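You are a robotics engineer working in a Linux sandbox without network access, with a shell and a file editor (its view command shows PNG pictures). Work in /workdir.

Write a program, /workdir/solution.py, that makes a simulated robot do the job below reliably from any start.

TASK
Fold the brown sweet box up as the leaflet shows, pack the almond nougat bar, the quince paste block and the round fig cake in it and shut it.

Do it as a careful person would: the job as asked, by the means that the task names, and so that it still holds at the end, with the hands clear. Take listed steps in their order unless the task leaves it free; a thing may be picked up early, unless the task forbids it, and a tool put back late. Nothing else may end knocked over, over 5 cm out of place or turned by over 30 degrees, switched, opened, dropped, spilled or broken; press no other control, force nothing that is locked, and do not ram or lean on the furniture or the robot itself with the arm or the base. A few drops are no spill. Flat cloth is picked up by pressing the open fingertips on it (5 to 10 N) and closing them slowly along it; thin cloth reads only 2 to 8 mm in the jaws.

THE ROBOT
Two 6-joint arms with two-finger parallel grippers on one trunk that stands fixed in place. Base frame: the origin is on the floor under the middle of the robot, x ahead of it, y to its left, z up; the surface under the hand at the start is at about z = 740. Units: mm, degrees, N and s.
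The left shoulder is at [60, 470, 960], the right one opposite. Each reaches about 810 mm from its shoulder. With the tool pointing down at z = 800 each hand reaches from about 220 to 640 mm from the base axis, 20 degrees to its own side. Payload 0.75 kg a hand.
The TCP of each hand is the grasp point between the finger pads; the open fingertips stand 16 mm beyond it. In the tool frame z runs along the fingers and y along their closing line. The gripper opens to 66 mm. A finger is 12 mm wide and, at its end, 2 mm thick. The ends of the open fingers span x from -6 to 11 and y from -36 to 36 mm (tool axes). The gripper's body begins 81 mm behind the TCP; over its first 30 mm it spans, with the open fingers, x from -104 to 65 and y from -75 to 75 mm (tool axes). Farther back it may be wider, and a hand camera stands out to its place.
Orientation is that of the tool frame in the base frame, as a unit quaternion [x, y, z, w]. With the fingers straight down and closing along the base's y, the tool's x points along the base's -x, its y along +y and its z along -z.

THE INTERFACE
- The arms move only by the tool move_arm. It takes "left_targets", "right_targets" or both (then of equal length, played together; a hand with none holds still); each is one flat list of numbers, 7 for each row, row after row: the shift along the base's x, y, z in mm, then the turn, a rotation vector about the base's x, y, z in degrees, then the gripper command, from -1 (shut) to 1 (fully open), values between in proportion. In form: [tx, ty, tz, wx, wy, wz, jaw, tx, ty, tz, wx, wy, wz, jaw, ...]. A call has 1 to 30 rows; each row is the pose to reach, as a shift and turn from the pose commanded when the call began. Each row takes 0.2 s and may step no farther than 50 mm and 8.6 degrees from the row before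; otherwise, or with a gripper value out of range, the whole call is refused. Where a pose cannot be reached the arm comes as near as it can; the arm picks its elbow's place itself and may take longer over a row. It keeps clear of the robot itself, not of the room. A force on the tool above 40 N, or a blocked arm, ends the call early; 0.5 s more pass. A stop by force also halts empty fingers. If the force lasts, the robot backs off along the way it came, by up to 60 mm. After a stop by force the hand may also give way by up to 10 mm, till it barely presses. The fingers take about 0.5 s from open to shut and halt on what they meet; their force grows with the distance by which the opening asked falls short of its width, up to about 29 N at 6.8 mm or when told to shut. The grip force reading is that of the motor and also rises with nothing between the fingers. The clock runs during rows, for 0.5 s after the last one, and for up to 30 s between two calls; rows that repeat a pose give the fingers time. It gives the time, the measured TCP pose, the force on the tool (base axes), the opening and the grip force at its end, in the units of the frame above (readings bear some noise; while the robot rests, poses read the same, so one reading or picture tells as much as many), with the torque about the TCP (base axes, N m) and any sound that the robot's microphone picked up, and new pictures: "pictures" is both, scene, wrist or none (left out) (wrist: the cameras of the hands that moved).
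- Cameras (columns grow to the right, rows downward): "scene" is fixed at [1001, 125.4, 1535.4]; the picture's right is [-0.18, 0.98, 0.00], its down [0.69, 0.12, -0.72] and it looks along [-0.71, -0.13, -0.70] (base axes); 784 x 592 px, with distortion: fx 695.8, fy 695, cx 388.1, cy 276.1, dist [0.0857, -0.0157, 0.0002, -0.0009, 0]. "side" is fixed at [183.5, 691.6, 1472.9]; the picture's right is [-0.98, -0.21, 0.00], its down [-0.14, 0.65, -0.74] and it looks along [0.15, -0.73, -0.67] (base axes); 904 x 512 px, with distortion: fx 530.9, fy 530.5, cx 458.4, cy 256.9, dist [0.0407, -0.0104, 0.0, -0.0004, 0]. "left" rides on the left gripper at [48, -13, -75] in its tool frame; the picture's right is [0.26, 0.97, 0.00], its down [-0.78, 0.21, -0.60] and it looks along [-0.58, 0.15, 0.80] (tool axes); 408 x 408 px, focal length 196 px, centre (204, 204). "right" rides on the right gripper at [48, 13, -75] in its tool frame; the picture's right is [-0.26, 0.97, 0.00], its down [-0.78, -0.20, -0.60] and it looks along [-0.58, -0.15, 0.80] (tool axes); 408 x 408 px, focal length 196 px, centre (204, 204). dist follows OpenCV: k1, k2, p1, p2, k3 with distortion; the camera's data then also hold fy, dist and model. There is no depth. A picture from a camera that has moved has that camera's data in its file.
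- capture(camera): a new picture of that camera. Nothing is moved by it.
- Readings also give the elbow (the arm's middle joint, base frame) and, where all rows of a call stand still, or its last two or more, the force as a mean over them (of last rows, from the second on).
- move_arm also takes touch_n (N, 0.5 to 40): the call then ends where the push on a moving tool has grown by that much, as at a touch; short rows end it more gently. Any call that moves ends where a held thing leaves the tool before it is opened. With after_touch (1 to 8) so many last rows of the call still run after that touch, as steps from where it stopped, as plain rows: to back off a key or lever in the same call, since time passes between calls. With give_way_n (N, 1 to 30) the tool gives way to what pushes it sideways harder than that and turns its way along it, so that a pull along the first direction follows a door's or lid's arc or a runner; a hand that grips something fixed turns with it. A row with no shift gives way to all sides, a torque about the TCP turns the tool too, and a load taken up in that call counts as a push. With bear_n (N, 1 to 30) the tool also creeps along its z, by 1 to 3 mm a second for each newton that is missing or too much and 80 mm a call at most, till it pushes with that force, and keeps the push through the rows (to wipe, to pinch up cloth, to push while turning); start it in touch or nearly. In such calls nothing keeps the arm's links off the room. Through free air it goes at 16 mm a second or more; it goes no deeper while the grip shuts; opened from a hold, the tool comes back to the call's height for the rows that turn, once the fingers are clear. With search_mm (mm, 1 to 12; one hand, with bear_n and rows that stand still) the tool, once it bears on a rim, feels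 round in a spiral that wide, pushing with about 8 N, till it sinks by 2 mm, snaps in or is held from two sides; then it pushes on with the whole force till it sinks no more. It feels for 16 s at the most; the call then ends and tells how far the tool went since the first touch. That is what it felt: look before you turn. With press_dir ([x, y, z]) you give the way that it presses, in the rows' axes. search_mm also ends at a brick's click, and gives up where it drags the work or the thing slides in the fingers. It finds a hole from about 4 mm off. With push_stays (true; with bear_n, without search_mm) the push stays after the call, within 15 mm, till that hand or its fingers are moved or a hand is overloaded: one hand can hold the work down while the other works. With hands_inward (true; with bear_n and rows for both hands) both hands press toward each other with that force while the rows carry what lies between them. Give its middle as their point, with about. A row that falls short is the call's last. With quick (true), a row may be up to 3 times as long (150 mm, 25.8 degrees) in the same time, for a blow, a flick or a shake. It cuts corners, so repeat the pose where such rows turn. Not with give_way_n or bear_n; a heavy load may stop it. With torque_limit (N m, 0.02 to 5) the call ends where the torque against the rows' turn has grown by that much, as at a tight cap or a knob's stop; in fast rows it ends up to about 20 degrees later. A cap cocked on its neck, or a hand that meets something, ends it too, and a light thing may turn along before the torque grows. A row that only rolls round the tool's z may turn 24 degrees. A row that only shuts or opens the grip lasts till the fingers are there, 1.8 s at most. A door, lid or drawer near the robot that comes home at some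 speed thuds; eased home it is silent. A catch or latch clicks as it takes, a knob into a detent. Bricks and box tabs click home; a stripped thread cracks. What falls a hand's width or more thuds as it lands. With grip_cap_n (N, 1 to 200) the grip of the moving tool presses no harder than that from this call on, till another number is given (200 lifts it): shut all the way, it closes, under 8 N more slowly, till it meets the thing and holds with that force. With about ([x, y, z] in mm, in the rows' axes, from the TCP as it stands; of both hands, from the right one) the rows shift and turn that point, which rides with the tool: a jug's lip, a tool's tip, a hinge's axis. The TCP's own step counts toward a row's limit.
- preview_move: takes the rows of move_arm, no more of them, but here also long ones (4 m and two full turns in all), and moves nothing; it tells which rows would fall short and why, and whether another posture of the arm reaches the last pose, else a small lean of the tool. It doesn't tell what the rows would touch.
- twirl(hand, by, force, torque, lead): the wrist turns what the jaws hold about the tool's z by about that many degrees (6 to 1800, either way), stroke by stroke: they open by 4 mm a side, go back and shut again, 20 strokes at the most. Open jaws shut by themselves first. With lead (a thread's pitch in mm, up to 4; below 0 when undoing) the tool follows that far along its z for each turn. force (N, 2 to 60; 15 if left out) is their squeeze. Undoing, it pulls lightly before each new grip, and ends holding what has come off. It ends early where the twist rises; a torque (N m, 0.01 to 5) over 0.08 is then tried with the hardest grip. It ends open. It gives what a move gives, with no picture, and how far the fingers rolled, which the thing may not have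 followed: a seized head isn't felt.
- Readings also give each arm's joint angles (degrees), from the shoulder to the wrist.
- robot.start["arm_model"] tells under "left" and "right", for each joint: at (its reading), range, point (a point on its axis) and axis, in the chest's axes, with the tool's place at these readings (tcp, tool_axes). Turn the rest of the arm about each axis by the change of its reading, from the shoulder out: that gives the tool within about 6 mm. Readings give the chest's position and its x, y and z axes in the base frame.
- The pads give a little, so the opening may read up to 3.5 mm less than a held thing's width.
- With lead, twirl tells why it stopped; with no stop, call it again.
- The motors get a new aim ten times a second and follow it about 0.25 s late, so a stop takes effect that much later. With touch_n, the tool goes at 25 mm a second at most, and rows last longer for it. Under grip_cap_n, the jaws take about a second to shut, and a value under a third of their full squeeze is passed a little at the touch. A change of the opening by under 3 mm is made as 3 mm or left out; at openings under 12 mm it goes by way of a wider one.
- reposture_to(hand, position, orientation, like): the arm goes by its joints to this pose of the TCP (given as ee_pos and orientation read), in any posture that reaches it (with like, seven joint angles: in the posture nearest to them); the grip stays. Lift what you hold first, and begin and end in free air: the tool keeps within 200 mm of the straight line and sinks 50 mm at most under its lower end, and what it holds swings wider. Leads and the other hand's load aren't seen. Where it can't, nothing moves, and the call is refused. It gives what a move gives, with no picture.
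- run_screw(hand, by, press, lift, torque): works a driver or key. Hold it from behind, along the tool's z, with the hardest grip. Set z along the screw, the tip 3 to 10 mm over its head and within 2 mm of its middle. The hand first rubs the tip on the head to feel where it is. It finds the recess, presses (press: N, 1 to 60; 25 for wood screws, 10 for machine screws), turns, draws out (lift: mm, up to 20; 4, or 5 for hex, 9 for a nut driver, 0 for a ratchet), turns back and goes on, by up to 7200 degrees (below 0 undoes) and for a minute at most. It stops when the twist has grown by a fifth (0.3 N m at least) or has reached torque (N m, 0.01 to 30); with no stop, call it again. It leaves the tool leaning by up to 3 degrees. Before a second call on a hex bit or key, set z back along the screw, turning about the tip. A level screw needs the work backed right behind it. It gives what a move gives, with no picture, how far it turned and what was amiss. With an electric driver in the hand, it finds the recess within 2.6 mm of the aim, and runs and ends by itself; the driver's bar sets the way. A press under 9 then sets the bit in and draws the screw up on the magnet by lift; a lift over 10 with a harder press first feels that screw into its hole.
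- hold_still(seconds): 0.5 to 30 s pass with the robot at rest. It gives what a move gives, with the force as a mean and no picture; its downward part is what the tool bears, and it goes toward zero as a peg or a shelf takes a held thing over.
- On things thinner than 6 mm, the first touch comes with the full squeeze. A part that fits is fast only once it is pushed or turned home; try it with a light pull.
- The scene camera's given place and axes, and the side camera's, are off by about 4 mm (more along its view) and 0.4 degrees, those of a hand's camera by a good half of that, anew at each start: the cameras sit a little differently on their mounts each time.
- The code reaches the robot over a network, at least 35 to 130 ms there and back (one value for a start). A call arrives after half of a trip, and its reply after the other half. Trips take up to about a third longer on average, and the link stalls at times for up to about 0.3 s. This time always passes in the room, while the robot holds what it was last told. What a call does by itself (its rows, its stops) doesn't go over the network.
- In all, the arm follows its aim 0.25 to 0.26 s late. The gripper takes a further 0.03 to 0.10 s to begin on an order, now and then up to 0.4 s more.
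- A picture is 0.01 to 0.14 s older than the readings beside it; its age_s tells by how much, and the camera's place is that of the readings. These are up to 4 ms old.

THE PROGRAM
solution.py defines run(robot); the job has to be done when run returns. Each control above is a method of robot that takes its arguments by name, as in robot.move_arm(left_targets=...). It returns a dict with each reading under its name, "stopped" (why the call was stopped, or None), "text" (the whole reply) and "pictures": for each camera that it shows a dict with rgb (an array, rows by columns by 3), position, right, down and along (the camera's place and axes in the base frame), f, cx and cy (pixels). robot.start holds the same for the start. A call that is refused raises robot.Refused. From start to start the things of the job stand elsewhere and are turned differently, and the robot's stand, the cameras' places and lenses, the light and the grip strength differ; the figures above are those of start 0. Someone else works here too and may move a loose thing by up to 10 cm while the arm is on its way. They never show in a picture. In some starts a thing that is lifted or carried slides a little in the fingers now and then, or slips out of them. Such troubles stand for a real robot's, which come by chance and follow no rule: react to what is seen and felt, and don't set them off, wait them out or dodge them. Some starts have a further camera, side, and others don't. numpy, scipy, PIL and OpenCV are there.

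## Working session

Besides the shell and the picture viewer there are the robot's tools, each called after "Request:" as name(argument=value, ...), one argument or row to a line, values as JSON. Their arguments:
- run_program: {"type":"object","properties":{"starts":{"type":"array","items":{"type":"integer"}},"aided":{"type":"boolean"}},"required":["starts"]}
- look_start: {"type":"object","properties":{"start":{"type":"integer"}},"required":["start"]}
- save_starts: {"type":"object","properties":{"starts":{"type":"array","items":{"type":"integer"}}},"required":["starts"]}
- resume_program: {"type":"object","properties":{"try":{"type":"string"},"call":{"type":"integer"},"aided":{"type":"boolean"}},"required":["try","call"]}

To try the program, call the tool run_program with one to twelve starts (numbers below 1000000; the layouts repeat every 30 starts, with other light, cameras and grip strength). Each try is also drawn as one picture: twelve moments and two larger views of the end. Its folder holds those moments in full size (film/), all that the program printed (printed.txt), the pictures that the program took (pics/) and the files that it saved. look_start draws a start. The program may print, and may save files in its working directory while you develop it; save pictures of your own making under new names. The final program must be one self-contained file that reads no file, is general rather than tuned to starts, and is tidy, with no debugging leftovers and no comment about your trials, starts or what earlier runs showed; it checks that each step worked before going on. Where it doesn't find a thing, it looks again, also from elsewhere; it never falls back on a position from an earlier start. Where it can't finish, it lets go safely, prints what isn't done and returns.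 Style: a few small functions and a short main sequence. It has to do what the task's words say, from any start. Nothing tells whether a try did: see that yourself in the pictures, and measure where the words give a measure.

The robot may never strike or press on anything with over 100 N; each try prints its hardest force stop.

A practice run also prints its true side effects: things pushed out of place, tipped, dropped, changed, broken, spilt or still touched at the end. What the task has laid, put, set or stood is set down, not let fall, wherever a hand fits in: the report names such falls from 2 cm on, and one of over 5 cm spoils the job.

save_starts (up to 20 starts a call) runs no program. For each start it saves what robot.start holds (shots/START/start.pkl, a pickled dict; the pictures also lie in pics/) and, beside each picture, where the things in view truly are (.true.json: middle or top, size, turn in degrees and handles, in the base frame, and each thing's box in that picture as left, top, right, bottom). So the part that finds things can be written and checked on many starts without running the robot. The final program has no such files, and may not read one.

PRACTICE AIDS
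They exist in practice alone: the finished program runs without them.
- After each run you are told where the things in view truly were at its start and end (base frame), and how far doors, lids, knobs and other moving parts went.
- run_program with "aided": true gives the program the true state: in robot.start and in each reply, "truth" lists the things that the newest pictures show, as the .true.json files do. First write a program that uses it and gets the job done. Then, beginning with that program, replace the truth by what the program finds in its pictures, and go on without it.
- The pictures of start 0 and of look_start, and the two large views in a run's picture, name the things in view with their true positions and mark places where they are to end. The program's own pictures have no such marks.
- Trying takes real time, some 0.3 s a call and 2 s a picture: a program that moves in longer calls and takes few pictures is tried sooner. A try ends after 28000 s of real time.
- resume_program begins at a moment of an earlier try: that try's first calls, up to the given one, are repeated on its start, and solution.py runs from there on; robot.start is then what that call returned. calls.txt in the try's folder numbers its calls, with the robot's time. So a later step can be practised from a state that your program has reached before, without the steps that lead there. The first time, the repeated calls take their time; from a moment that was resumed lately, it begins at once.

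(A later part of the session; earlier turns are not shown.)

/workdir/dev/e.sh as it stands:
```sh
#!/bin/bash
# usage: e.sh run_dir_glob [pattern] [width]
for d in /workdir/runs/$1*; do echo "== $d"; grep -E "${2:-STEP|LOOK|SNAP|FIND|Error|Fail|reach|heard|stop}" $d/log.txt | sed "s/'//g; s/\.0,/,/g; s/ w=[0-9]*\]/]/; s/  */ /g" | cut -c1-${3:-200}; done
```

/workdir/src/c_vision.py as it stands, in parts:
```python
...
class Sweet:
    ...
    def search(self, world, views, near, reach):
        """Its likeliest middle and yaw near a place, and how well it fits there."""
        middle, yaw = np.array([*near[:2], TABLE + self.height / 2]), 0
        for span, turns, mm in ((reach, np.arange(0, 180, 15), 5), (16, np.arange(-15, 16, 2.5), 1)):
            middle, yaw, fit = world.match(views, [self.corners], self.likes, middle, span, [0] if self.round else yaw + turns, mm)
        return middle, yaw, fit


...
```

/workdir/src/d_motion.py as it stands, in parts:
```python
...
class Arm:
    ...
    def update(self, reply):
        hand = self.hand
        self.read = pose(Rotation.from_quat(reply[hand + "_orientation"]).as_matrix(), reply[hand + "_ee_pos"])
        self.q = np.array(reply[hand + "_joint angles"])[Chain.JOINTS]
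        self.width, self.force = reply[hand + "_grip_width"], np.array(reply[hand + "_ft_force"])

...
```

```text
truly, at the start (base frame, mm): brown sweet box middle [416.0, -107.0, 741.0], turned 4.0 degrees; almond nougat bar middle [281.0, -367.0, 750.0], turned 142.0 degrees; brown sweet box inside top [416.0, -105.0, 743.0], turned 4.0 degrees; quince paste block middle [426.0, -416.0, 751.0], turned 15.0 degrees; round fig cake middle [516.0, 389.0, 751.0], turned -10.0 degrees; brown sweet box left back ear middle [290.0, 7.0, 741.0], turned to 0.0 degrees (shut 90.0, open 0.0); brown sweet box left lid wing middle [292.0, 130.0, 741.0], turned to 0.0 degrees (shut 90.0, open 0.0); brown sweet box back wall middle [408.0, 16.0, 741.0], turned to -0.0 degrees (shut 90.0, open 0.0); brown sweet box left front ear middle [307.0, -237.0, 741.0], turned to -0.0 degrees (shut 90.0, open 0.0); brown sweet box inner wall middle [428.0, -289.0, 741.0], turned to -0.0 degrees (shut 90.0, open 0.0); brown sweet box wall top middle [426.0, -260.0, 741.0], turned to -0.0 degrees (shut 90.0, open 0.0); brown sweet box front wall middle [425.0, -230.0, 741.0], turned to -0.0 degrees (shut 90.0, open 0.0); brown sweet box left side middle [298.0, -115.0, 741.0], turned to 0.0 degrees (shut 90.0, open 0.0); brown sweet box lid middle [400.0, 134.0, 741.0], turned to 0.0 degrees (shut 90.0, open 0.0); brown sweet box right front ear middle [542.0, -221.0, 741.0], turned to -0.0 degrees (shut 90.0, open 0.0); brown sweet box right back ear middle [526.0, 23.0, 741.0], turned to 0.0 degrees (shut 90.0, open 0.0)
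truly, at the end (base frame, mm): brown sweet box middle [375.0, -6.0, 741.0], turned -1.0 degrees; almond nougat bar middle [408.0, -7.0, 753.0], turned 89.0 degrees; brown sweet box inside top [375.0, -4.0, 743.0], turned -1.0 degrees; quince paste block middle [344.0, -39.0, 754.0], turned 89.0 degrees; round fig cake middle [345.0, 44.0, 754.0], turned -11.0 degrees; brown sweet box wall top middle [374.0, -99.0, 795.0], turned to 89.6 degrees (shut 90.0, open 0.0); brown sweet box front wall middle [374.0, -103.0, 768.0], turned to 89.5 degrees (shut 90.0, open 0.0); brown sweet box back wall middle [376.0, 92.0, 768.0], turned to 87.8 degrees (shut 90.0, open 0.0); brown sweet box inner wall middle [374.0, -96.0, 768.0], turned to 90.8 degrees (shut 90.0, open 0.0); brown sweet box left back ear middle [314.0, 88.0, 768.0], turned to 89.5 degrees (shut 90.0, open 0.0); brown sweet box lid flap middle [374.0, -92.0, 766.0], turned to 84.3 degrees (shut 90.0, open 0.0); brown sweet box right back ear middle [438.0, 87.0, 768.0], turned to 89.5 degrees (shut 90.0, open 0.0); sweet box leaflet middle [702.0, -226.0, 873.0], turned -98.0 degrees; brown sweet box lid middle [375.0, 1.0, 791.0], turned to 94.1 degrees (shut 90.0, open 0.0); brown sweet box left lid wing middle [289.0, -1.0, 770.0], turned to 93.2 degrees (shut 90.0, open 0.0); brown sweet box left side middle [283.0, -5.0, 768.0], turned to 89.6 degrees (shut 90.0, open 0.0)
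truly, parts that move: brown sweet box left back ear turns from 90 (shut) to 0 (open) degrees: 0 at the start, -54.7 to 147.2 on the way, 89.5 at the end; brown sweet box left lid wing turns from 90 (shut) to 0 (open) degrees: 0 at the start, 0 to 159.9 on the way, 93.2 at the end; brown sweet box back wall turns from 90 (shut) to 0 (open) degrees: -0 at the start, -1.2 to 90.5 on the way, 87.8 at the end; brown sweet box left front ear turns from 90 (shut) to 0 (open) degrees: -0 at the start, -54.8 to 133.5 on the way, 89.6 at the end; brown sweet box inner wall turns from 90 (shut) to 0 (open) degrees: -0 at the start, -0 to 112.2 on the way, 90.8 at the end; brown sweet box wall top turns from 90 (shut) to 0 (open) degrees: -0 at the start, -0 to 97.2 on the way, 89.6 at the end; brown sweet box front wall turns from 90 (shut) to 0 (open) degrees: -0 at the start, -0.1 to 93.2 on the way, 89.5 at the end; brown sweet box left side turns from 90 (shut) to 0 (open) degrees: 0 at the start, 0 to 153.8 on the way, 89.6 at the end

start 14: the program ran to its end; ended at 332 s after 264 calls; force stops 0; side effects: none; picture: runs/047_start14/film.png
truly, at the start (base frame, mm): brown sweet box middle [473.0, -37.0, 741.0], turned 5.0 degrees; almond nougat bar middle [507.0, -387.0, 750.0], turned 5.0 degrees; brown sweet box inside top [473.0, -35.0, 743.0], turned 5.0 degrees; quince paste block middle [490.0, -277.0, 751.0], turned 175.0 degrees; round fig cake middle [459.0, 424.0, 751.0], turned -123.0 degrees; brown sweet box left back ear middle [344.0, 74.0, 741.0], turned to 0.0 degrees (shut 90.0, open 0.0); brown sweet box left lid wing middle [344.0, 197.0, 741.0], turned to 0.0 degrees (shut 90.0, open 0.0); brown sweet box back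 wall middle [462.0, 86.0, 741.0], turned to -0.0 degrees (shut 90.0, open 0.0); brown sweet box left front ear middle [367.0, -170.0, 741.0], turned to -0.0 degrees (shut 90.0, open 0.0); brown sweet box lid middle [451.0, 203.0, 741.0], turned to 0.0 degrees (shut 90.0, open 0.0); brown sweet box left side middle [355.0, -48.0, 741.0], turned to 0.0 degrees (shut 90.0, open 0.0); brown sweet box wall top middle [487.0, -190.0, 741.0], turned to -0.0 degrees (shut 90.0, open 0.0); brown sweet box inner wall middle [489.0, -219.0, 741.0], turned to -0.0 degrees (shut 90.0, open 0.0); brown sweet box front wall middle [484.0, -160.0, 741.0], turned to -0.0 degrees (shut 90.0, open 0.0); brown sweet box lid flap middle [441.0, 316.0, 741.0], turned to 0.0 degrees (shut 90.0, open 0.0); brown sweet box right back ear middle [580.0, 96.0, 741.0], turned to 0.0 degrees (shut 90.0, open 0.0)
truly, at the end (base frame, mm): brown sweet box middle [473.0, -37.0, 742.0], turned 5.0 degrees; almond nougat bar middle [507.0, -387.0, 750.0], turned 5.0 degrees; brown sweet box inside top [473.0, -36.0, 743.0], turned 5.0 degrees; quince paste block middle [373.0, -426.0, 751.0], turned 177.0 degrees; round fig cake middle [461.0, 469.0, 751.0], turned -124.0 degrees; brown sweet box lid flap middle [442.0, 316.0, 741.0], turned to 0.0 degrees (shut 90.0, open 0.0); brown sweet box left lid wing middle [344.0, 197.0, 742.0], turned to 0.0 degrees (shut 90.0, open 0.0); brown sweet box lid middle [452.0, 203.0, 741.0], turned to 0.0 degrees (shut 90.0, open 0.0); brown sweet box left front ear middle [366.0, -169.0, 742.0], turned to 0.0 degrees (shut 90.0, open 0.0); brown sweet box inner wall middle [488.0, -219.0, 742.0], turned to -0.0 degrees (shut 90.0, open 0.0); brown sweet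 box wall top middle [486.0, -190.0, 742.0], turned to -0.0 degrees (shut 90.0, open 0.0); brown sweet box front wall middle [483.0, -160.0, 742.0], turned to 0.0 degrees (shut 90.0, open 0.0); brown sweet box right lid wing middle [559.0, 216.0, 742.0], turned to 0.0 degrees (shut 90.0, open 0.0); brown sweet box left back ear middle [345.0, 75.0, 742.0], turned to 0.0 degrees (shut 90.0, open 0.0); brown sweet box back wall middle [462.0, 86.0, 742.0], turned to -0.0 degrees (shut 90.0, open 0.0); brown sweet box left side middle [355.0, -47.0, 742.0], turned to 0.0 degrees (shut 90.0, open 0.0)
truly, parts that move: brown sweet box left back ear turns from 90 (shut) to 0 (open) degrees: 0 at the start, 0 to 0 on the way, 0 at the end; brown sweet box left lid wing turns from 90 (shut) to 0 (open) degrees: 0 at the start, 0 to 0 on the way, 0 at the end; brown sweet box back wall turns from 90 (shut) to 0 (open) degrees: -0 at the start, -0 to -0 on the way, -0 at the end; brown sweet box left front ear turns from 90 (shut) to 0 (open) degrees: -0 at the start, -0 to -0 on the way, 0 at the end; brown sweet box lid turns from 90 (shut) to 0 (open) degrees: 0 at the start, 0 to 0 on the way, 0 at the end; brown sweet box left side turns from 90 (shut) to 0 (open) degrees: 0 at the start, 0 to 0 on the way, 0 at the end; brown sweet box wall top turns from 90 (shut) to 0 (open) degrees: -0 at the start, -0 to -0 on the way, -0 at the end; brown sweet box inner wall turns from 90 (shut) to 0 (open) degrees: -0 at the start, -0 to -0 on the way, -0 at the end
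NOT DONE setting the almond nougat bar aside

start 19: the program ran to its end; ended at 617 s after 327 calls; force stops 2, the hardest at 40 N; side effects: none; picture: runs/047_start19/film.png
truly, at the start (base frame, mm): brown sweet box middle [404.0, -196.0, 741.0], turned -3.0 degrees; almond nougat bar middle [308.0, -535.0, 750.0], turned -124.0 degrees; brown sweet box inside top [404.0, -194.0, 743.0], turned -3.0 degrees; quince paste block middle [447.0, -585.0, 751.0], turned -19.0 degrees; round fig cake middle [399.0, 275.0, 751.0], turned 48.0 degrees; brown sweet box left lid wing middle [307.0, 54.0, 741.0], turned to 0.0 degrees (shut 90.0, open 0.0); brown sweet box left back ear middle [292.0, -68.0, 741.0], turned to 0.0 degrees (shut 90.0, open 0.0); brown sweet box lid middle [415.0, 45.0, 741.0], turned to 0.0 degrees (shut 90.0, open 0.0); brown sweet box back wall middle [409.0, -72.0, 741.0], turned to -0.0 degrees (shut 90.0, open 0.0); brown sweet box left side middle [286.0, -190.0, 741.0], turned to 0.0 degrees (shut 90.0, open 0.0); brown sweet box lid flap middle [420.0, 159.0, 741.0], turned to 0.0 degrees (shut 90.0, open 0.0); brown sweet box right lid wing middle [523.0, 44.0, 741.0], turned to 0.0 degrees (shut 90.0, open 0.0); brown sweet box right back ear middle [527.0, -79.0, 741.0], turned to 0.0 degrees (shut 90.0, open 0.0); brown sweet box inner wall middle [395.0, -378.0, 741.0], turned to -0.0 degrees (shut 90.0, open 0.0); brown sweet box wall top middle [396.0, -349.0, 741.0], turned to -0.0 degrees (shut 90.0, open 0.0); brown sweet box front wall middle [398.0, -319.0, 741.0], turned to -0.0 degrees (shut 90.0, open 0.0)
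truly, at the end (base frame, mm): brown sweet box middle [394.0, -7.0, 742.0], turned 3.0 degrees; almond nougat bar middle [308.0, -535.0, 750.0], turned -124.0 degrees; brown sweet box inside top [394.0, -5.0, 743.0], turned 3.0 degrees; quince paste block middle [447.0, -585.0, 751.0], turned -19.0 degrees; round fig cake middle [514.0, 385.0, 751.0], turned 49.0 degrees; brown sweet box lid flap middle [375.0, 347.0, 742.0], turned to 0.0 degrees (shut 90.0, open 0.0); brown sweet box lid middle [381.0, 234.0, 741.0], turned to 0.0 degrees (shut 90.0, open 0.0); brown sweet box left lid wing middle [273.0, 232.0, 742.0], turned to 0.1 degrees (shut 90.0, open 0.0); brown sweet box right lid wing middle [488.0, 243.0, 742.0], turned to 0.1 degrees (shut 90.0, open 0.0); brown sweet box wall top middle [401.0, -137.0, 786.0], turned to 32.4 degrees (shut 90.0, open 0.0); brown sweet box inner wall middle [400.0, -115.0, 801.0], turned to 69.4 degrees (shut 90.0, open 0.0); brown sweet box front wall middle [400.0, -120.0, 762.0], turned to 50.6 degrees (shut 90.0, open 0.0); brown sweet box left front ear middle [335.0, -106.0, 770.0], turned to 84.6 degrees (shut 90.0, open 0.0); brown sweet box back wall middle [387.0, 116.0, 742.0], turned to -0.0 degrees (shut 90.0, open 0.0); brown sweet box left back ear middle [325.0, 85.0, 770.0], turned to 86.5 degrees (shut 90.0, open 0.0); brown sweet box right front ear middle [463.0, -100.0, 770.0], turned to 83.7 degrees (shut 90.0, open 0.0)
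truly, parts that move: brown sweet box left lid wing turns from 90 (shut) to 0 (open) degrees: 0 at the start, 0 to 0.1 on the way, 0.1 at the end; brown sweet box left back ear turns from 90 (shut) to 0 (open) degrees: 0 at the start, -36.1 to 152.2 on the way, 86.5 at the end; brown sweet box lid turns from 90 (shut) to 0 (open) degrees: 0 at the start, 0 to 2.2 on the way, 0 at the end; brown sweet box back wall turns from 90 (shut) to 0 (open) degrees: -0 at the start, -2.7 to 8.3 on the way, -0 at the end; brown sweet box left side turns from 90 (shut) to 0 (open) degrees: 0 at the start, 0 to 148.8 on the way, 86.7 at the end; brown sweet box lid flap turns from 90 (shut) to 0 (open) degrees: 0 at the start, 0 to 0 on the way, 0 at the end; brown sweet box right lid wing turns from 90 (shut) to 0 (open) degrees: 0 at the start, 0 to 0.1 on the way, 0.1 at the end; brown sweet box right back ear turns from 90 (shut) to 0 (open) degrees: 0 at the start, -27.9 to 147.1 on the way, 83.7 at the end
NOT DONE rolling in the inner wall

start 25: the program ran to its end; ended at 1048 s after 586 calls; force stops 1, the hardest at 40 N; side effects: none; picture: runs/047_start25/film.png
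truly, at the start (base frame, mm): brown sweet box middle [428.0, -77.0, 741.0], turned 43.0 degrees; almond nougat bar middle [350.0, -329.0, 750.0], turned -170.0 degrees; brown sweet box inside top [427.0, -76.0, 743.0], turned 43.0 degrees; quince paste block middle [608.0, -306.0, 751.0], turned 27.0 degrees; round fig cake middle [484.0, 477.0, 751.0], turned 124.0 degrees; brown sweet box lid middle [263.0, 99.0, 741.0], turned to 0.0 degrees (shut 90.0, open 0.0); brown sweet box right lid wing middle [340.0, 176.0, 741.0], turned to 0.0 degrees (shut 90.0, open 0.0); brown sweet box back wall middle [344.0, 13.0, 741.0], turned to -0.0 degrees (shut 90.0, open 0.0); brown sweet box right back ear middle [431.0, 93.0, 741.0], turned to 0.0 degrees (shut 90.0, open 0.0); brown sweet box left side middle [342.0, -158.0, 741.0], turned to 0.0 degrees (shut 90.0, open 0.0); brown sweet box left front ear middle [426.0, -247.0, 741.0], turned to -0.0 degrees (shut 90.0, open 0.0); brown sweet box lid flap middle [186.0, 182.0, 741.0], turned to 0.0 degrees (shut 90.0, open 0.0); brown sweet box left lid wing middle [182.0, 28.0, 741.0], turned to 0.0 degrees (shut 90.0, open 0.0); brown sweet box left back ear middle [258.0, -68.0, 741.0], turned to 0.0 degrees (shut 90.0, open 0.0); brown sweet box front wall middle [513.0, -167.0, 741.0], turned to -0.0 degrees (shut 90.0, open 0.0); brown sweet box right side middle [514.0, 4.0, 741.0], turned to 0.0 degrees (shut 90.0, open 0.0)
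truly, at the end (base frame, mm): brown sweet box middle [370.0, 7.0, 741.0], turned 0.0 degrees; almond nougat bar middle [402.0, 5.0, 753.0], turned 89.0 degrees; brown sweet box inside top [370.0, 8.0, 743.0], turned 0.0 degrees; quince paste block middle [335.0, -25.0, 754.0], turned 90.0 degrees; round fig cake middle [340.0, 53.0, 754.0], turned 123.0 degrees; brown sweet box wall top middle [369.0, -87.0, 795.0], turned to 87.3 degrees (shut 90.0, open 0.0); brown sweet box back wall middle [370.0, 104.0, 768.0], turned to 88.9 degrees (shut 90.0, open 0.0); brown sweet box left back ear middle [308.0, 100.0, 768.0], turned to 89.6 degrees (shut 90.0, open 0.0); brown sweet box front wall middle [369.0, -90.0, 768.0], turned to 89.5 degrees (shut 90.0, open 0.0); brown sweet box inner wall middle [369.0, -84.0, 769.0], turned to 93.2 degrees (shut 90.0, open 0.0); brown sweet box lid flap middle [369.0, -80.0, 768.0], turned to 86.1 degrees (shut 90.0, open 0.0); brown sweet box right back ear middle [433.0, 100.0, 768.0], turned to 89.5 degrees (shut 90.0, open 0.0); brown sweet box right front ear middle [432.0, -87.0, 768.0], turned to 89.6 degrees (shut 90.0, open 0.0); brown sweet box lid middle [370.0, 13.0, 792.0], turned to 92.6 degrees (shut 90.0, open 0.0); brown sweet box left lid wing middle [285.0, 10.0, 771.0], turned to 94.7 degrees (shut 90.0, open 0.0); brown sweet box left side middle [278.0, 7.0, 768.0], turned to 89.9 degrees (shut 90.0, open 0.0)
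truly, parts that move: brown sweet box lid turns from 90 (shut) to 0 (open) degrees: 0 at the start, -2 to 92.6 on the way, 92.6 at the end; brown sweet box right lid wing turns from 90 (shut) to 0 (open) degrees: 0 at the start, 0 to 163.2 on the way, 94.8 at the end; brown sweet box back wall turns from 90 (shut) to 0 (open) degrees: -0 at the start, -1.2 to 90.5 on the way, 88.9 at the end; brown sweet box right back ear turns from 90 (shut) to 0 (open) degrees: 0 at the start, -35.6 to 147.3 on the way, 89.5 at the end; brown sweet box left side turns from 90 (shut) to 0 (open) degrees: 0 at the start, 0 to 152.4 on the way, 89.9 at the end; brown sweet box left front ear turns from 90 (shut) to 0 (open) degrees: -0 at the start, -50.3 to 135.9 on the way, 89.6 at the end; brown sweet box lid flap turns from 90 (shut) to 0 (open) degrees: 0 at the start, 0 to 116.4 on the way, 86.1 at the end; brown sweet box left lid wing turns from 90 (shut) to 0 (open) degrees: 0 at the start, 0 to 162.1 on the way, 94.7 at the end
```

```bash
cd /workdir; bash dev/e.sh 047_ "Failed|Error|Refused" 170
```

```text
== /workdir/runs/047_start1
[120 t=188.8] Failed While raising the far side wall: the sideR fold stands at 22 degrees.
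[414 t=770.2] Failed While packing the round fig cake: stopped in row 4 (left hand): the held thing left the tool; the commanded pose is now the measured one.
== /workdir/runs/047_start10
== /workdir/runs/047_start11
[417 t=809.1] Failed While packing the almond nougat bar: stopped in row 4 (right hand): the held thing left the tool; the commanded pose is now the measured one.
== /workdir/runs/047_start12
== /workdir/runs/047_start13
== /workdir/runs/047_start14
[121 t=159.0] Failed While setting the almond nougat bar aside: the almond nougat bar could not be gripped.
[166 t=213.6] Failed While setting the almond nougat bar aside: the almond nougat bar could not be gripped.
[211 t=268.1] Failed While setting the almond nougat bar aside: the almond nougat bar could not be gripped.
[256 t=322.8] Failed While setting the almond nougat bar aside: the almond nougat bar could not be gripped.
== /workdir/runs/047_start19
[229 t=437.4] Failed While rolling in the inner wall: the tabs did not click.
[263 t=502.3] Failed While rolling in the inner wall: the tabs did not click.
[291 t=554.1] Failed While rolling in the inner wall: stopped in row 15 (right hand): the force on the tool passed its limit at 40 N (the readings are from after the stop
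[319 t=606.2] Failed While rolling in the inner wall: stopped in row 15 (right hand): the force on the tool passed its limit at 40 N (the readings are from after the stop
== /workdir/runs/047_start25
[73 t=110.8] Failed While setting the almond nougat bar aside: stopped in row 22 (left hand): the force on the tool passed its limit at 40 N (the readings are from after 
[90 t=145.1] Failed While setting the almond nougat bar aside: the almond nougat bar is out of reach.
[109 t=189.4] Failed While setting the almond nougat bar aside: stopped in row 8 (right hand): the held thing left the tool; the commanded pose is now the measured one.
[471 t=860.4] Failed While packing the almond nougat bar: the almond nougat bar could not be gripped.
[521 t=929.9] Failed While packing the almond nougat bar: the almond nougat bar is not in its place.
== /workdir/runs/047_start5
[264 t=496.4] Failed While rolling in the inner wall: the tabs did not click.
[297 t=558.1] Failed While rolling in the inner wall: stopped in row 2 (right hand): the force on the tool passed its limit at 40 N (the readings are from after the stop)
[331 t=622.8] Failed While rolling in the inner wall: the tabs did not click.
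[365 t=686.5] Failed While rolling in the inner wall: the tabs did not click.
== /workdir/runs/047_start6
[396 t=748.3] Failed While packing the almond nougat bar: stopped in row 7 (right hand): the held thing left the tool; the commanded pose is now the measured one.
== /workdir/runs/047_start7
== /workdir/runs/047_start8
```

```bash
cd /workdir && cat > dev/s.sh <<'EOF'
#!/bin/bash
# usage: s.sh run step [from] [count] [width] [grep -v pattern]
awk "/STEP $2 /,/STEP $(($2+1)) /" /workdir/runs/$1/log.txt | grep -vE "${6:-XXXX}" | sed "s/'//g; s/\.0,/,/g; s/ t=[0-9.]* w=[0-9]*\]/]/; s/  */ /g; s/\[ /[/g; s/ \]/]/g" | tail -n +${3:-1} | head -${4:-30} | cut -c1-${5:-190}
EOF
for s in 5 19 13; do echo == $s; bash dev/s.sh 047_start$s 10 5 12 230 " l [0-9]"; done; bash dev/e.sh 047_start19 "LOOK" 200 | tail -14 | head -7
```

```text
== 5
[252] r 10 tip [-78.6 -47.2 50.] miss [-1.8 0.6 -0.1] w 64.1 0.0 F [2. 1.9 -1.8] q5 21 
[253] r 26 tip [0.4 -228.4 47.] miss [0.4 -1.3 0.5] w 55.1 0.0 F [1.2 0.5 1.4] q5 25 
[256] LOOK box [398.9 6.1 3.2] err [-4.4 0.1 -0.] earFR=75/82.9 earFL=72/85.5
[257] r 29 tip [2.3 -88.5 68.6] miss [2.3 -5.4 -1.9] w 54.4 0.1 F [-4.8 -8. 3.6] q5 38 
[258] r 25 tip [-3.1 -89.2 16.5] miss [-3.1 1.7 -1.2] w 38.9 2.1 F [-0.9 3. -3.4] q5 37 
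[259] r 15 tip [-2. -92.8 13.3] miss [-2. 0.2 -3.7] w 8.3 21.7 F [3.1 5. -3.8] q5 58 
[260] r 5 tip [-2. -92.8 13.3] miss [-2. 0.2 -3.7] w 9.0 7.4 F [1.9 4.5 -3.2] q5 58 
[261] r 10 tip [-2.3 -93.2 4.9] miss [-2.3 -0.2 -1.1] w 9.0 7.5 F [-1.6 -0.7 8.6] q5 57 
[262] SNAP down [404, 6, 741.0] 3.0 0 {front: 89.7, inner: 101.8, top: 78.5, earFL: 89.6, earFR: 89.6, earBR: 84.1, earBL: 88, sideL: 90, sideR: 89.7}
[263] r 5 tip [1.2 -95.3 9.] miss [1.2 -2.3 0.] w 39.6 0.0 F [1. 1.1 -1.8] q5 57 
[264] r 4 tip [2.8 -93.9 89.4] miss [2.8 -0.9 -0.6] w 39.6 0.1 F [-0.1 0.4 -2.1] q5 60 
[264] Failed While rolling in the inner wall: the tabs did not click.
== 19
[217] r 10 tip [-77.2 -49.4 48.6] miss [-0.4 -1.6 -1.5] w 63.5 0.1 F [2.8 3. -2.9] q5 27 
[218] r 26 tip [-0. -229.3 45.4] miss [-0. -2.1 -1.1] w 54.7 0.1 F [0.5 0.3 0.6] q5 30 
[221] LOOK box [401.3 5.3 3.4] err [3.8 0.4 0.] earFR=74/83.1 earFL=78/84.1
[222] r 29 tip [2.8 -89.2 68.2] miss [2.8 -6.1 -2.3] w 54.3 0.0 F [-4.5 -7.2 3.7] q5 43 
[223] r 25 tip [-1.8 -88.9 20.4] miss [-1.8 2.1 2.7] w 39.5 1.6 F [-0.3 4.1 -3.1] q5 43 
[224] r 15 tip [-1.4 -93. 13.3] miss [-1.4 -0. -3.7] w 8.4 29.3 F [4.8 6.4 -4.4] q5 63 
[225] r 5 tip [-1.4 -92.8 14.6] miss [-1.4 0.2 -2.4] w 9.1 8.7 F [2.9 3.8 -3.] q5 63 
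[226] r 10 tip [-1.7 -93.9 2.8] miss [-1.7 -0.9 -3.2] w 8.7 7.5 F [-0.8 -1.5 8.1] q5 62 
[227] SNAP down [398, 5, 741.0] 3.0 0 {front: 90.5, inner: 118.8, top: 60.7, earFL: 90, earFR: 90, earBR: 83.9, earBL: 86.7, sideL: 88, sideR: 88.0}
[228] r 5 tip [-2.6 -92.6 7.2] miss [-2.6 0.4 -1.8] w 39.9 0.7 F [-1. 2.1 -2.2] q5 62 
[229] r 4 tip [0.6 -91.8 92.1] miss [0.6 1.2 2.1] w 39.5 0.0 F [0.2 1.2 -2.7] q5 65 
[229] Failed While rolling in the inner wall: the tabs did not click.
== 13
[205] r 10 tip [-77.1 -47.7 50.4] miss [-0.4 0. 0.3] w 65.9 0.1 F [2.4 2.5 -2.1] q5 21 
[206] r 26 tip [0.6 -227.7 46.5] miss [0.6 -0.5 0.] w 54.0 0.1 F [0.2 0.2 1.1] q5 24 
[209] LOOK box [397.2 4.4 3.1] err [-9.3 4.5 -0.1] earFR=73/84.7 earFL=78/86.1
[210] r 29 tip [2.6 -90.4 68.3] miss [2.6 -7.3 -2.2] w 53.5 0.1 F [-3.6 -7.5 2.9] q5 37 
[211] r 25 tip [-0.3 -89.3 20.2] miss [-0.3 1.6 2.4] w 38.9 1.8 F [1.3 5.6 -3.2] q5 37 
[212] r 15 tip [0.6 -93. 15.7] miss [0.6 -0. -1.3] w 8.1 30.7 F [5.4 5.5 -3.3] q5 57 
[213] r 5 tip [0.7 -92.9 16.7] miss [0.7 0.1 -0.3] w 8.9 8.0 F [4. 3.4 -2.9] q5 57 
[214] r 10 tip [0.9 -93.1 10.6] miss [0.9 -0.1 4.6] w 8.9 8.8 F [0.1 -0.5 13.1] q5 56 [heard: click, click]
[215] SNAP down [407, 0, 741.0] 3.0 0 {front: 89.7, inner: 100, top: 80.4, earFR: 89.6, earFL: 89.6, earBR: 84.4, earBL: 83.9, sideR: 90.2, sideL: 89.9}
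[216] r 5 tip [-0.1 -94.2 9.6] miss [-0.1 -1.2 0.6] w 39.7 0.0 F [-0.6 0. -1.8] q5 56 
[217] r 4 tip [0.5 -93.8 88.9] miss [0.5 -0.8 -1.1] w 39.7 0.0 F [-0.5 0. -2.2] q5 59 
[217] MARK s10 call 217
[213 t=393.4] LOOK box [403. 5.5 3.7] err [5.7 0.7 0.4] front=50/50.1
[221 t=413.5] LOOK box [401.3 5.3 3.4] err [3.8 0.4 0. ] earFR=74/83.1 earFL=78/84.1
[239 t=448.0] LOOK box [400.1 5.5 3.6] err [4. 0.3 0.1] front=100/50.6 top=2/32.4 inner=0/69.4 sideR=85/? earFR=75/? earBR=80/83.8 sideL=72/? earFL=65/84.5 earBL=88/86.6 wingL=2/0.1
[243 t=454.2] LOOK box [400.1 5.5 3.7] err [4. 0.3 0.2] inner=0/69.4 earFR=75/83.6 sideL=71/86.7
[247 t=458.2] LOOK box [400.6 4.6 3.6] err [3.8 0.5 0. ] earFR=75/83.6 sideL=71/86.7 earFL=62/84.5
[255 t=478.4] LOOK box [400.4 4.6 3.5] err [4. 0.5 0.1] front=99/49.9 top=3/32.4 inner=1/69.4 earFR=75/83.5 earFL=61/84.5
[273 t=512.9] LOOK box [398.2 -5.5 3.1] err [4. 0.5 0.2] front=100/50.5 top=2/32.4 inner=0/69.4 sideR=88/? earFR=75/83.6 earBR=80/? sideL=75/? earFL=60/84.5 earBL=88/86.5
```

```bash
cd /workdir && for s in 5 19; do bash dev/e.sh 047_start$s "heard|SNAP (down|failed)" 200 | sed 's/ear[FB][LR]: [0-9.]*,* *//g'; done; for r in 025 026 027 028; do bash dev/e.sh ${r}_ "heard|SNAP" 300 | sed 's/ear[FB][LR]: [0-9.]*,* *//g; s/side[LR]: [0-9.]*,* *//g; s/SNAP \([a-z0-9]*\) \[.*\] [-0-9. ]*{/\1 /' | cut -c1-150; done; for d in runs/04[467]_*; do echo -n "${d#runs/} "; grep -B3 "SNAP down" $d/log.txt | head -4 | grep -oE "[lr] 10 tip.*miss \[[^]]*\] w [0-9]\.[0-9] [0-9.]* F \[[^]]*\]|'(top|inner)': [0-9.]*" | sed 's/.*miss//' | tr '\n' ' '; echo; done
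```

```text
== /workdir/runs/047_start5
[262 t=493.3] SNAP down [404, 6, 741.0] 3.0 0 {front: 89.7, inner: 101.8, top: 78.5, sideL: 90, sideR: 89.7}
[266 t=496.4] SNAP failed [404, 6, 741.0] 3.0 0 {top: 78.8, inner: 100.2, front: 89.6, sideR: 89.7, sideL: 89.9}
[293 t=553.0] r 15 tip [ 2.3 -92.9 18.2] miss [2.3 0.1 1.2] w 8.6 16.5 F [ 4.5 4.9 -1.2] q5 58 [heard: click, click]
[296 t=557.2] SNAP down [406, 6, 741.0] 3.0 0 {front: 89.7, inner: 100.8, top: 79.6, sideR: 88.8, sideL: 90.7}
[299 t=558.1] SNAP failed [406, 6, 742.0] 3.0 0 {front: 89.6, inner: 99.7, top: 79.5, sideR: 88.8, sideL: 90.7}
[329 t=619.8] SNAP down [405, 6, 741.0] 3.0 0 {front: 89.7, inner: 99.9, top: 80.5, sideR: 90.4, sideL: 91.4}
[333 t=622.8] SNAP failed [405, 6, 741.0] 3.0 0 {top: 80.2, inner: 98.9, front: 89.6, sideR: 90.4, sideL: 91.4}
[363 t=683.5] SNAP down [403, 6, 741.0] 3.0 0 {front: 89.7, inner: 99.8, top: 80.6, sideR: 91.1, sideL: 91.4}
[367 t=686.5] SNAP failed [403, 6, 741.0] 3.0 0 {top: 80.3, inner: 98.8, front: 89.6, sideR: 91.1, sideL: 91.4}
== /workdir/runs/047_start19
[227 t=434.3] SNAP down [398, 5, 741.0] 3.0 0 {front: 90.5, inner: 118.8, top: 60.7, sideL: 88, sideR: 88.0}
[231 t=437.4] SNAP failed [398, 5, 741.0] 3.0 0 {inner: 69.4, top: 32.4, front: 50.7, }
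[261 t=499.2] SNAP down [397, 4, 741.0] 3.0 0 {inner: 105.5, front: 88.1, top: 50.5, sideL: 89.8, sideR: 89.8}
[265 t=502.3] SNAP failed [392, -6, 741.0] 3.0 0 {inner: 69.4, top: 32.4, front: 50.7, sideR: 85.6}
[293 t=554.1] SNAP failed [394, -6, 741.0] 3.0 0 {inner: 79.2, top: 40.7, front: 64.3, sideR: 90.5, sideL: 90.4}
[321 t=606.2] SNAP failed [394, -6, 741.0] 3.0 0 {inner: 79, top: 40.7, front: 68.8, sideR: 92, sideL: 89.6}
== /workdir/runs/025_start19
[161 t=342.2] roll inner: 58.6, front: 90.2, top: 97.6, }
[163 t=344.4] pinch inner: 73.6, front: 88.8, top: 89.4, }
[168 t=347.3] end inner: 36.6, top: 53.6, front: 51.2, }
== /workdir/runs/026_start19
[161 t=341.6] roll inner: 50.6, front: 90.2, top: 97.6, }
[163 t=343.5] pinch inner: 66, front: 88.9, top: 94, }
[165 t=345.2] pinch inner: 84.2, front: 90.5, top: 80.6, back: 0.7, }
[167 t=346.9] pinch inner: 95.3, front: 90.4, top: 73.8, back: 3.2, }
[169 t=349.3] pinch inner: 105.8, front: 90.2, top: 69.2, back: 2.1, }
[171 t=351.2] pinch inner: 112.2, front: 90.1, back: -1.4, top: 67.8, }
[176 t=354.8] end inner: 62.2, top: 53.2, front: 51.7, }
== /workdir/runs/027_start19
[161 t=342.2] pinch inner: 64, front: 88.9, top: 96.1, }
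[166 t=345.6] end inner: 33.3, top: 54.8, front: 51.1, }
== /workdir/runs/028_start19
[161 t=341.8] roll inner: 59.8, front: 89.6, top: 96.8, }
[163 t=345.6] pinch inner: 111.1, front: 90, top: 68.9, }
[165 t=347.3] light inner: 108.7, front: 89.9, top: 71.4, }
[166 t=350.0] r 10 tip [ -0.4 -92.9 4.3] miss [-0.4 0.1 -1.7] w 9.1 5.8 F [-0.5 2.2 6.9] [heard: click, click]
[166 t=350.0] l 10 tip [ 7.3 136.2 2.6] miss [-0.6 0.3 -0.1] w 49.0 0.8 F [ 1.1 -2.7 22.9] [heard: click, click]
[167 t=350.0] down front: 89.6, inner: 99.1, top: 81.3, }
[172 t=353.2] end top: 80.9, inner: 98.2, front: 89.5, }
044_start0 
044_start17  [ 1.  -1.2 -0.3] w 9.2 6.2 F [-0.5  1.5  8.9] 'inner': 99.8 'top': 80.6 
044_start2  [ 1.9 -1.6 -1. ] w 9.2 5.8 F [0.9 2.2 7.5] 'inner': 99.0 'top': 81.4 
044_start9 
046_start0  [-0.8 -0.8 -1.7] w 9.2 5.1 F [0.1 0.5 6.1] 'inner': 99.0 'top': 81.4 
046_start19 
046_start25  [ 2.8 -1.3  2.1] w 9.2 7.0 F [ 1.5  0.9 11.3] 'inner': 99.1 'top': 81.3 
046_start29  [ 0.1  0.6 -0.9] w 9.1 4.9 F [-0.1  1.8  7.9] 'inner': 99.8 'top': 80.6 
046_start3  [ 2.1 -1.7  0.5] w 9.0 6.5 F [0.1 1.2 9.6] 'inner': 99.5 'top': 80.9 
046_start4  [ 2.  -1.4  0.3] w 9.0 6.0 F [0.7 0.8 7.1] 'inner': 100.0 'top': 80.4 
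046_start8 
046_start9  [-0.3 -0.5 -0.8] w 9.2 4.5 F [ 1.1 -2.4  7.3] 'inner': 99.2 'top': 81.2 
047_start1  [ 1.  -1.3 -0.8] w 9.2 6.4 F [0.8 0.8 7.7] 'inner': 99.1 'top': 81.3 
047_start10  [ 0.4 -1.2  1.6] w 9.2 6.7 F [ 0.7  0.1 10.5] 'inner': 100.2 'top': 80.2 
047_start11  [ 2.5 -1.5 -0.3] w 9.2 6.5 F [0.9 0.1 9.1] 'inner': 99.4 'top': 81.0 
047_start12  [ 0.8 -1.   1.3] w 9.3 6.4 F [-0.3  0.3 10.8] 'inner': 100.2 'top': 80.2 
047_start13  [ 0.9 -0.1  4.6] w 8.9 8.8 F [ 0.1 -0.5 13.1] 'inner': 100.0 'top': 80.4 
047_start14 
047_start19  [-1.7 -0.9 -3.2] w 8.7 7.5 F [-0.8 -1.5  8.1] 'inner': 118.8 'top': 60.7 
047_start25  [ 0.8 -1.1  0.8] w 9.2 6.8 F [-0.5 -0.5 10.6] 'inner': 99.7 'top': 80.7 
047_start5  [-2.3 -0.2 -1.1] w 9.0 7.5 F [-1.6 -0.7  8.6] 'inner': 101.8 'top': 78.5 
047_start6  [ 1.2 -0.7 -0.7] w 9.4 6.4 F [1.1 1.7 9.3] 'inner': 99.9 'top': 80.5 
047_start7  [ 2.4 -1.4  1.4] w 9.0 7.9 F [-0.9 -0.5 11.9] 'inner': 100.3 'top': 80.1 
047_start8  [ 1.8 -0.9  1. ] w 9.4 6.4 F [ 0.2  0.4 10.9] 'inner': 99.9 'top': 80.5 
```

```bash
cd /workdir && cat > dev/tr.py <<'EOF'
"""tr.py runglob step keys : true fold angles at each look in that step"""
import sys,glob,re,pickle
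for d in sorted(glob.glob(f'/workdir/runs/{sys.argv[1]}')):
    L=open(d+'/log.txt').read(); a,b=(list(map(int,sys.argv[2].split('-')))*2)[:2]; keys=sys.argv[3].split(',')
    m=re.search(rf'STEP {a} .*?(STEP {b+1} |\Z)',L,re.S)
    if not m: continue
    out=[]
    for n in map(int,re.findall(r'\[(\d+) t[^\]]*\] (?:LOOK|SNAP)',m[0])):
        T={}
        for k in range(n,n-4,-1):
            f=glob.glob(f'{d}/v{k:04d}_*.pkl')
            if not f: break
            T.update(pickle.load(open(f[0],'rb'))[3])
        s='/'.join(f"{T[k]['now']:.0f}" if k in T else '?' for k in keys)
        if not out or out[-1].split(':')[1]!=s: out.append(f'{n}:{s}')
    print(d.split('/')[-1],*out[:int(sys.argv[4]) if len(sys.argv)>4 else 12])
EOF
python dev/tr.py '04[67]_*' 6-10 sideR,sideL 11
```

```text
046_start0 139:85/? 143:85/0 154:85/152 159:85/88 166:?/? 177:85/88 194:?/86 199:83/86 218:79/78 222:?/? 249:90/90
046_start19 105:85/? 111:?/? 115:85/0 126:85/149 131:85/86 138:?/? 149:85/86 166:?/85 171:82/85 190:79/80 194:?/?
046_start25 151:?/? 155:86/0 166:86/152 171:86/88 178:?/? 183:86/88 200:?/86 205:83/86 224:80/82 228:?/? 255:90/90
046_start29 140:85/? 146:?/? 150:85/0 161:85/153 166:85/88 173:?/? 190:85/88 207:?/85 212:83/85 231:80/78 235:?/?
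046_start3 125:?/? 129:86/0 140:86/153 145:86/89 152:?/? 163:86/89 180:?/87 185:83/87 204:79/80 208:?/? 235:90/90
046_start4 105:85/? 109:85/0 120:85/153 125:85/89 132:?/? 137:85/88 154:?/86 159:82/86 178:79/77 182:?/? 209:90/90
046_start9 127:?/? 131:0/85 142:152/85 147:88/85 154:?/? 159:88/85 176:86/? 181:86/81 200:79/79 204:?/? 231:79/78
047_start1 156:88/? 162:?/? 166:88/0 177:88/149 182:88/87 189:?/? 206:88/86 223:?/86 228:84/86 247:80/81 251:?/?
047_start10 119:?/? 123:85/0 134:85/154 139:85/89 146:?/? 157:85/89 174:84/86 198:79/77 202:?/? 229:90/90
047_start11 139:?/? 143:85/0 154:85/153 159:85/89 166:?/? 177:85/88 194:?/86 199:81/86 218:79/78 222:79/? 235:?/?
047_start12 131:?/? 135:86/0 146:86/152 151:86/88 158:?/? 163:86/88 180:?/85 185:82/85 204:78/80 208:?/? 235:90/90
047_start13 111:?/? 115:87/0 126:87/154 131:87/89 138:?/? 143:87/89 160:?/86 165:84/86 184:80/77 188:?/? 215:90/90
047_start19 105:85/? 111:?/? 115:85/0 126:85/149 131:85/86 138:?/? 155:85/86 172:?/85 177:83/85 196:78/80 200:?/?
047_start25 165:?/? 169:86/0 180:86/152 185:86/88 192:?/? 203:86/88 220:?/86 225:81/86 244:79/81 248:?/? 275:90/90
047_start5 140:85/? 146:?/? 150:85/0 161:85/152 166:85/88 173:?/? 190:85/88 207:?/85 212:82/85 231:79/81 235:?/?
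047_start6 105:86/? 111:?/? 115:86/0 126:86/152 131:86/88 138:?/? 155:86/88 172:?/85 177:82/85 196:79/82 200:?/?
047_start7 105:?/? 109:86/0 120:86/154 125:86/89 132:?/? 143:86/89 160:?/87 165:82/87 184:80/78 188:?/? 215:90/90
047_start8 126:?/? 130:88/0 141:88/153 146:88/89 153:?/? 164:88/88 181:?/86 186:82/86 205:79/77 209:?/? 236:90/90
```

```bash
cd /workdir && python - <<'EOF'
import glob,re
for d in sorted(glob.glob('runs/047_*')):
    L=open(d+'/log.txt').read().split('\n')
    for i,l in enumerate(L):
        if 'SNAP bent' in l and 'wing' not in l and "'front': 8" not in l and 'flap' not in l:
            f=lambda s:re.sub(r' +',' ',s.split('tip')[1].split('q5')[0])
            print(d[9:],f(L[i-2]),re.findall(r"side(.)': ([\d.]+)",l)[-2:],re.findall(r"ear..': (-[3-9]\d)",l))
EOF
```

```text
start1  [ 2.6 -51.2 19.2] miss [-17.8 -3.4 -11.5] w 65.9 0.0 F [1.5 0.2 1.4]  [('R', '20.4')] []
start1  [ 21.9 -47.9 34.8] miss [ 1.5 -0.1 4.1] w 65.9 0.3 F [ 5.8 -0.5 15.8]  [('R', '153.8')] ['-54', '-54']
start1  [-23.8 -46. 33.8] miss [-3.4 1.8 3.1] w 65.9 0.2 F [-8.4 -4.5 16.1]  [('R', '88.3'), ('L', '149.1')] ['-37', '-37']
start10  [ 23.2 -50.3 35.9] miss [ 2.8 -2.6 5.2] w 65.9 0.2 F [ 4.7 -1.8 16.4]  [('R', '146.9')] []
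start10  [-23.9 -44.2 35.9] miss [-3.5 3.6 5.2] w 66.0 0.3 F [-10.2 -5.8 19.1]  [('L', '154.4'), ('R', '84.9')] ['-57', '-57']
start11  [ 22. -48.8 34.7] miss [ 1.6 -1. 4. ] w 65.9 0.0 F [ 4.9 -1.8 17.8]  [('R', '147.5')] ['-30', '-30']
start11  [-22.6 -45.2 34.8] miss [-2.2 2.6 4.1] w 65.9 0.0 F [-10.3 -7.3 19.5]  [('L', '152.9'), ('R', '85.4')] ['-52', '-52']
start12  [ 22.4 -50.4 35.2] miss [ 2. -2.6 4.5] w 65.7 0.2 F [ 2.5 -3.1 17.2]  [('R', '149.5')] ['-38', '-38']
start12  [-21.9 -44.4 35.9] miss [-1.5 3.4 5.2] w 66.0 0.1 F [-9.8 -5.4 19. ]  [('L', '151.8'), ('R', '86.1')] ['-48', '-48']
start13  [ 23. -50. 35.8] miss [ 2.6 -2.2 5.1] w 65.6 0.1 F [ 4.6 -1.8 18.9]  [('R', '152.0')] ['-47', '-47']
start13  [-23. -44.6 36. ] miss [-2.6 3.2 5.3] w 64.5 1.5 F [-8.6 -5.3 18.5]  [('L', '153.8'), ('R', '86.9')] ['-54', '-54']
start19  [ 22.5 -49.8 33.9] miss [ 2.1 -2. 3.2] w 66.1 0.1 F [ 5.1 -1.4 15.9]  [('R', '146.8')] []
start19  [-22.7 -45.5 35.5] miss [-2.3 2.3 4.8] w 66.1 0.0 F [-8.3 -5.4 17.2]  [('R', '84.9'), ('L', '148.8')] ['-36', '-36']
start25  [ 21.5 -49.6 35.1] miss [ 1.1 -1.8 4.4] w 65.1 0.0 F [ 4.5 -1.5 16. ]  [('R', '148.8')] ['-35', '-35']
start25  [-21.1 -46.9 34.8] miss [-0.7 0.8 4.1] w 65.7 1.3 F [-9.1 -5.8 17.8]  [('R', '85.7'), ('L', '152.4')] ['-50', '-50']
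start5  [ 22.2 -48.9 34.1] miss [ 1.8 -1.1 3.4] w 65.9 0.0 F [ 5.8 0.1 16.9]  [('R', '146.9')] []
start5  [-22.1 -46.1 34.5] miss [-1.7 1.7 3.8] w 65.9 0.1 F [-8.7 -4.7 18.3]  [('L', '152.2'), ('R', '85.0')] ['-49', '-49']
start6  [ 21.6 -49.7 34.3] miss [ 1.2 -1.9 3.6] w 65.0 0.1 F [ 5.9 -1.9 16.8]  [('R', '148.2')] ['-33', '-32']
start6  [-21.6 -46.2 34.5] miss [-1.2 1.6 3.8] w 65.5 2.1 F [-9.1 -6.3 16.6]  [('L', '151.9'), ('R', '85.6')] ['-48', '-48']
start7  [ 21.7 -49.9 34.6] miss [ 1.3 -2.1 3.9] w 64.7 0.0 F [ 3.1 -2.3 18.8]  [('R', '149.3')] ['-37', '-37']
start7  [-23.2 -44.5 35.4] miss [-2.8 3.3 4.7] w 65.8 2.7 F [-9.1 -5. 18.3]  [('L', '153.5'), ('R', '85.9')] ['-54', '-54']
start8  [ 22.9 -50.3 35.4] miss [ 2.5 -2.5 4.7] w 65.5 0.0 F [ 3.6 -1.9 18.6]  [('R', '153.7')] ['-53', '-53']
start8  [-21.9 -44.7 35.6] miss [-1.5 3. 5. ] w 66.1 0.2 F [-9.9 -5.7 17.6]  [('L', '153.2'), ('R', '87.7')] ['-52', '-52']
```

```bash
cd /workdir && bash dev/s.sh 047_start14 4 1 12 200; bash dev/e.sh 047_start14 "FIND nougat" | head -4; bash dev/e.sh 047_start25 "FIND nougat|Failed" 170
```

```text
[86] STEP 4 setting the almond nougat bar aside
[87] r 9 tip [1.1 -352.6 71.] miss [-1.5 -2. -2.1] w 66.0 0.0 F [-1.5 -0.3 1.2] q5 46 
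[88] FIND nougat [right] [628. -259.] 40.0 0.26 err [121. 128. 35. 750. 0.]
[89] l 21 tip [-120.6 192.1 283.3] miss [-1.8 -0.3 0.8] w 65.8 0.0 F [-2.2 3. -1.8] q5 53 
[89] r 21 tip [-146.9 -104.3 284.2] miss [-1.1 -0.4 1.7] w 66.0 0.0 F [0.7 0.7 -2.5] q5 59
[93] FIND nougat [scene, side, left] [812. 159.] 155.0 0.62 err [305. 546. -30. 750. 0.]
[93] FIND nougat [scene, side, right] [508. -381.] 5.0 0.9 err [1. 6. 0. 750. 0.]
[94] r 18 tip [2.9 -353.6 73.2] miss [0.3 -3. 0.] w 66.0 0.1 F [0.7 0.2 0.7] q5 59 
[95] FIND nougat [right] [593. -493.] 152.5 0.26 err [86. -106. -32.5 750. 0.]
[96] l 18 tip [-120.6 192. 283.3] miss [-1.8 -0.4 0.8] w 65.8 0.1 F [-2. 3.6 -0.8] q5 91 
[96] r 18 tip [-145.7 -104.5 284.2] miss [0.1 -0.6 1.7] w 66.0 0.1 F [-0.5 -0.4 -1.5] q5 59
[100] FIND nougat [scene, side, left] [812. 160.] 157.5 0.63 err [305. 547. -27.5 750. 0.]
== /workdir/runs/047_start14
[58 t=66.6] FIND nougat 9 [812. 156.] 150.0 0.64 err [305. 543. -35. 750. 0.]
[58 t=66.6] FIND nougat 9 [ 508. -381.] 5.0 0.88 err [ 1. 6. 0. 750. 0.]
[88 t=117.2] FIND nougat [right] [ 628. -259.] 40.0 0.26 err [121. 128. 35. 750. 0.]
== /workdir/runs/047_start25
[58 t=67.4] FIND nougat 9 [745. 245.] 10.0 0.66 err [395. 574. 0. 750. 0.]
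[58 t=67.4] FIND nougat 9 [ 351. -330.] 10.0 0.66 err [ 1. -1. 0. 750. 0.]
[73 t=110.8] Failed While setting the almond nougat bar aside: stopped in row 22 (left hand): the force on the tool passed its limit at 40 N (the readings are from after 
[85 t=139.7] FIND nougat [left] [818. 248.] 5.0 0.25 err [468. 577. -5. 750. 0.]
[90 t=145.1] FIND nougat [scene, side, left] [763. 220.] 2.5 0.58 err [413. 549. -7.5 750. 0. ]
[90 t=145.1] FIND nougat [scene, side, right] [ 351. -331.] 10.0 0.66 err [ 1. -2. 0. 750. 0.]
[90 t=145.1] Failed While setting the almond nougat bar aside: the almond nougat bar is out of reach.
[102 t=173.7] FIND nougat [right] [ 351. -330.] 10.0 0.55 err [ 1. -1. 0. 750. 0.]
[109 t=189.4] Failed While setting the almond nougat bar aside: stopped in row 8 (right hand): the held thing left the tool; the commanded pose is now the measured one.
[438 t=818.5] FIND nougat [right] [ 464.6 -544.5] 112.5 0.27 err [ 177.6 -158.5 80.5 750. 0. ]
[443 t=823.0] FIND nougat [scene, side, left] [765. 223.] 0.0 0.58 err [478. 609. -32. 750. 0.]
[443 t=823.0] FIND nougat [scene, side, right] [ 289. -392.] 40.0 0.71 err [ 2. -6. 8. 750. 0.]
[445 t=828.1] FIND nougat [right] [ 416. -451.] 142.5 0.26 err [129. -65. -69.5 750. 0. ]
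[450 t=832.5] FIND nougat [scene, side, left] [765. 221.] 2.5 0.49 err [478. 607. -29.5 750. 0. ]
[450 t=832.5] FIND nougat [scene, side, right] [ 290. -392.] 40.0 0.65 err [ 3. -6. 8. 750. 0.]
[452 t=837.5] FIND nougat [right] [ 292. -386.] 32.5 0.37 err [ 5. 0. 0.5 750. 0. ]
[457 t=841.8] FIND nougat [scene, side, left] [765. 222.] 0.0 0.55 err [478. 608. -32. 750. 0.]
[457 t=841.8] FIND nougat [scene, side, right] [ 289. -392.] 37.5 0.71 err [ 2. -6. 5.5 750. 0. ]
[459 t=846.8] FIND nougat [right] [ 414. -457.] 140.0 0.26 err [127. -71. -72. 750. 0.]
[464 t=851.2] FIND nougat [scene, side, left] [766. 221.] 2.5 0.44 err [479. 607. -29.5 750. 0. ]
[464 t=851.2] FIND nougat [scene, side, right] [ 290. -391.] 37.5 0.62 err [ 3. -5. 5.5 750. 0. ]
[466 t=856.1] FIND nougat [right] [ 297. -383.] 32.5 0.31 err [ 10. 3. 0.5 750. 0. ]
[471 t=860.4] FIND nougat [scene, side, left] [765. 217.] 10.0 0.33 err [478. 603. -22. 750. 0.]
[471 t=860.4] FIND nougat [scene, side, right] [ 290. -392.] 40.0 0.63 err [ 3. -6. 8. 750. 0.]
[471 t=860.4] Failed While packing the almond nougat bar: the almond nougat bar could not be gripped.
[486 t=876.3] FIND nougat [right] [ 419. -451.] 142.5 0.26 err [132. -65. -69.5 750. 0. ]
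[491 t=880.7] FIND nougat [scene, side, left] [833. 226.] 5.0 0.46 err [546. 612. -27. 750. 0.]
[491 t=880.7] FIND nougat [scene, side, right] [ 290. -392.] 40.0 0.63 err [ 3. -6. 8. 750. 0.]
[493 t=885.7] FIND nougat [right] [ 426. -435.] 7.5 0.26 err [139. -49. -24.5 750. 0. ]
[498 t=890.0] FIND nougat [scene, side, left] [764. 222.] 0.0 0.56 err [477. 608. -32. 750. 0.]
[498 t=890.0] FIND nougat [scene, side, right] [ 290. -392.] 40.0 0.62 err [ 3. -6. 8. 750. 0.]
[500 t=894.9] FIND nougat [right] [ 292. -386.] 32.5 0.26 err [ 5. 0. 0.5 750. 0. ]
[505 t=899.2] FIND nougat [scene, side, left] [766. 222.] 0.0 0.59 err [479. 608. -32. 750. 0.]
[505 t=899.2] FIND nougat [scene, side, right] [ 290. -392.] 40.0 0.62 err [ 3. -6. 8. 750. 0.]
[507 t=904.2] FIND nougat [right] [ 288. -388.] 32.5 0.68 err [ 1. -2. 0.5 750. 0. ]
[521 t=929.9] FIND nougat [right] [368.6 51. ] 172.5 0.18 err [-36.4 40. 83.5 753. 0. ]
[521 t=929.9] Failed While packing the almond nougat bar: the almond nougat bar is not in its place.
[536 t=950.3] FIND nougat [left] [405.6 7. ] 90.0 0.78 err [ 0.6 -4. 1. 753. 0. ]
[539 t=962.2] FIND nougat [left] [406.6 9. ] 90.0 0.83 err [ 1.6 -2. 1. 753. 0. ]
[553 t=983.3] FIND nougat [left] [407.6 9.1] 90.0 0.86 err [ 0.6 -1.9 0. 753. 0. ]
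```

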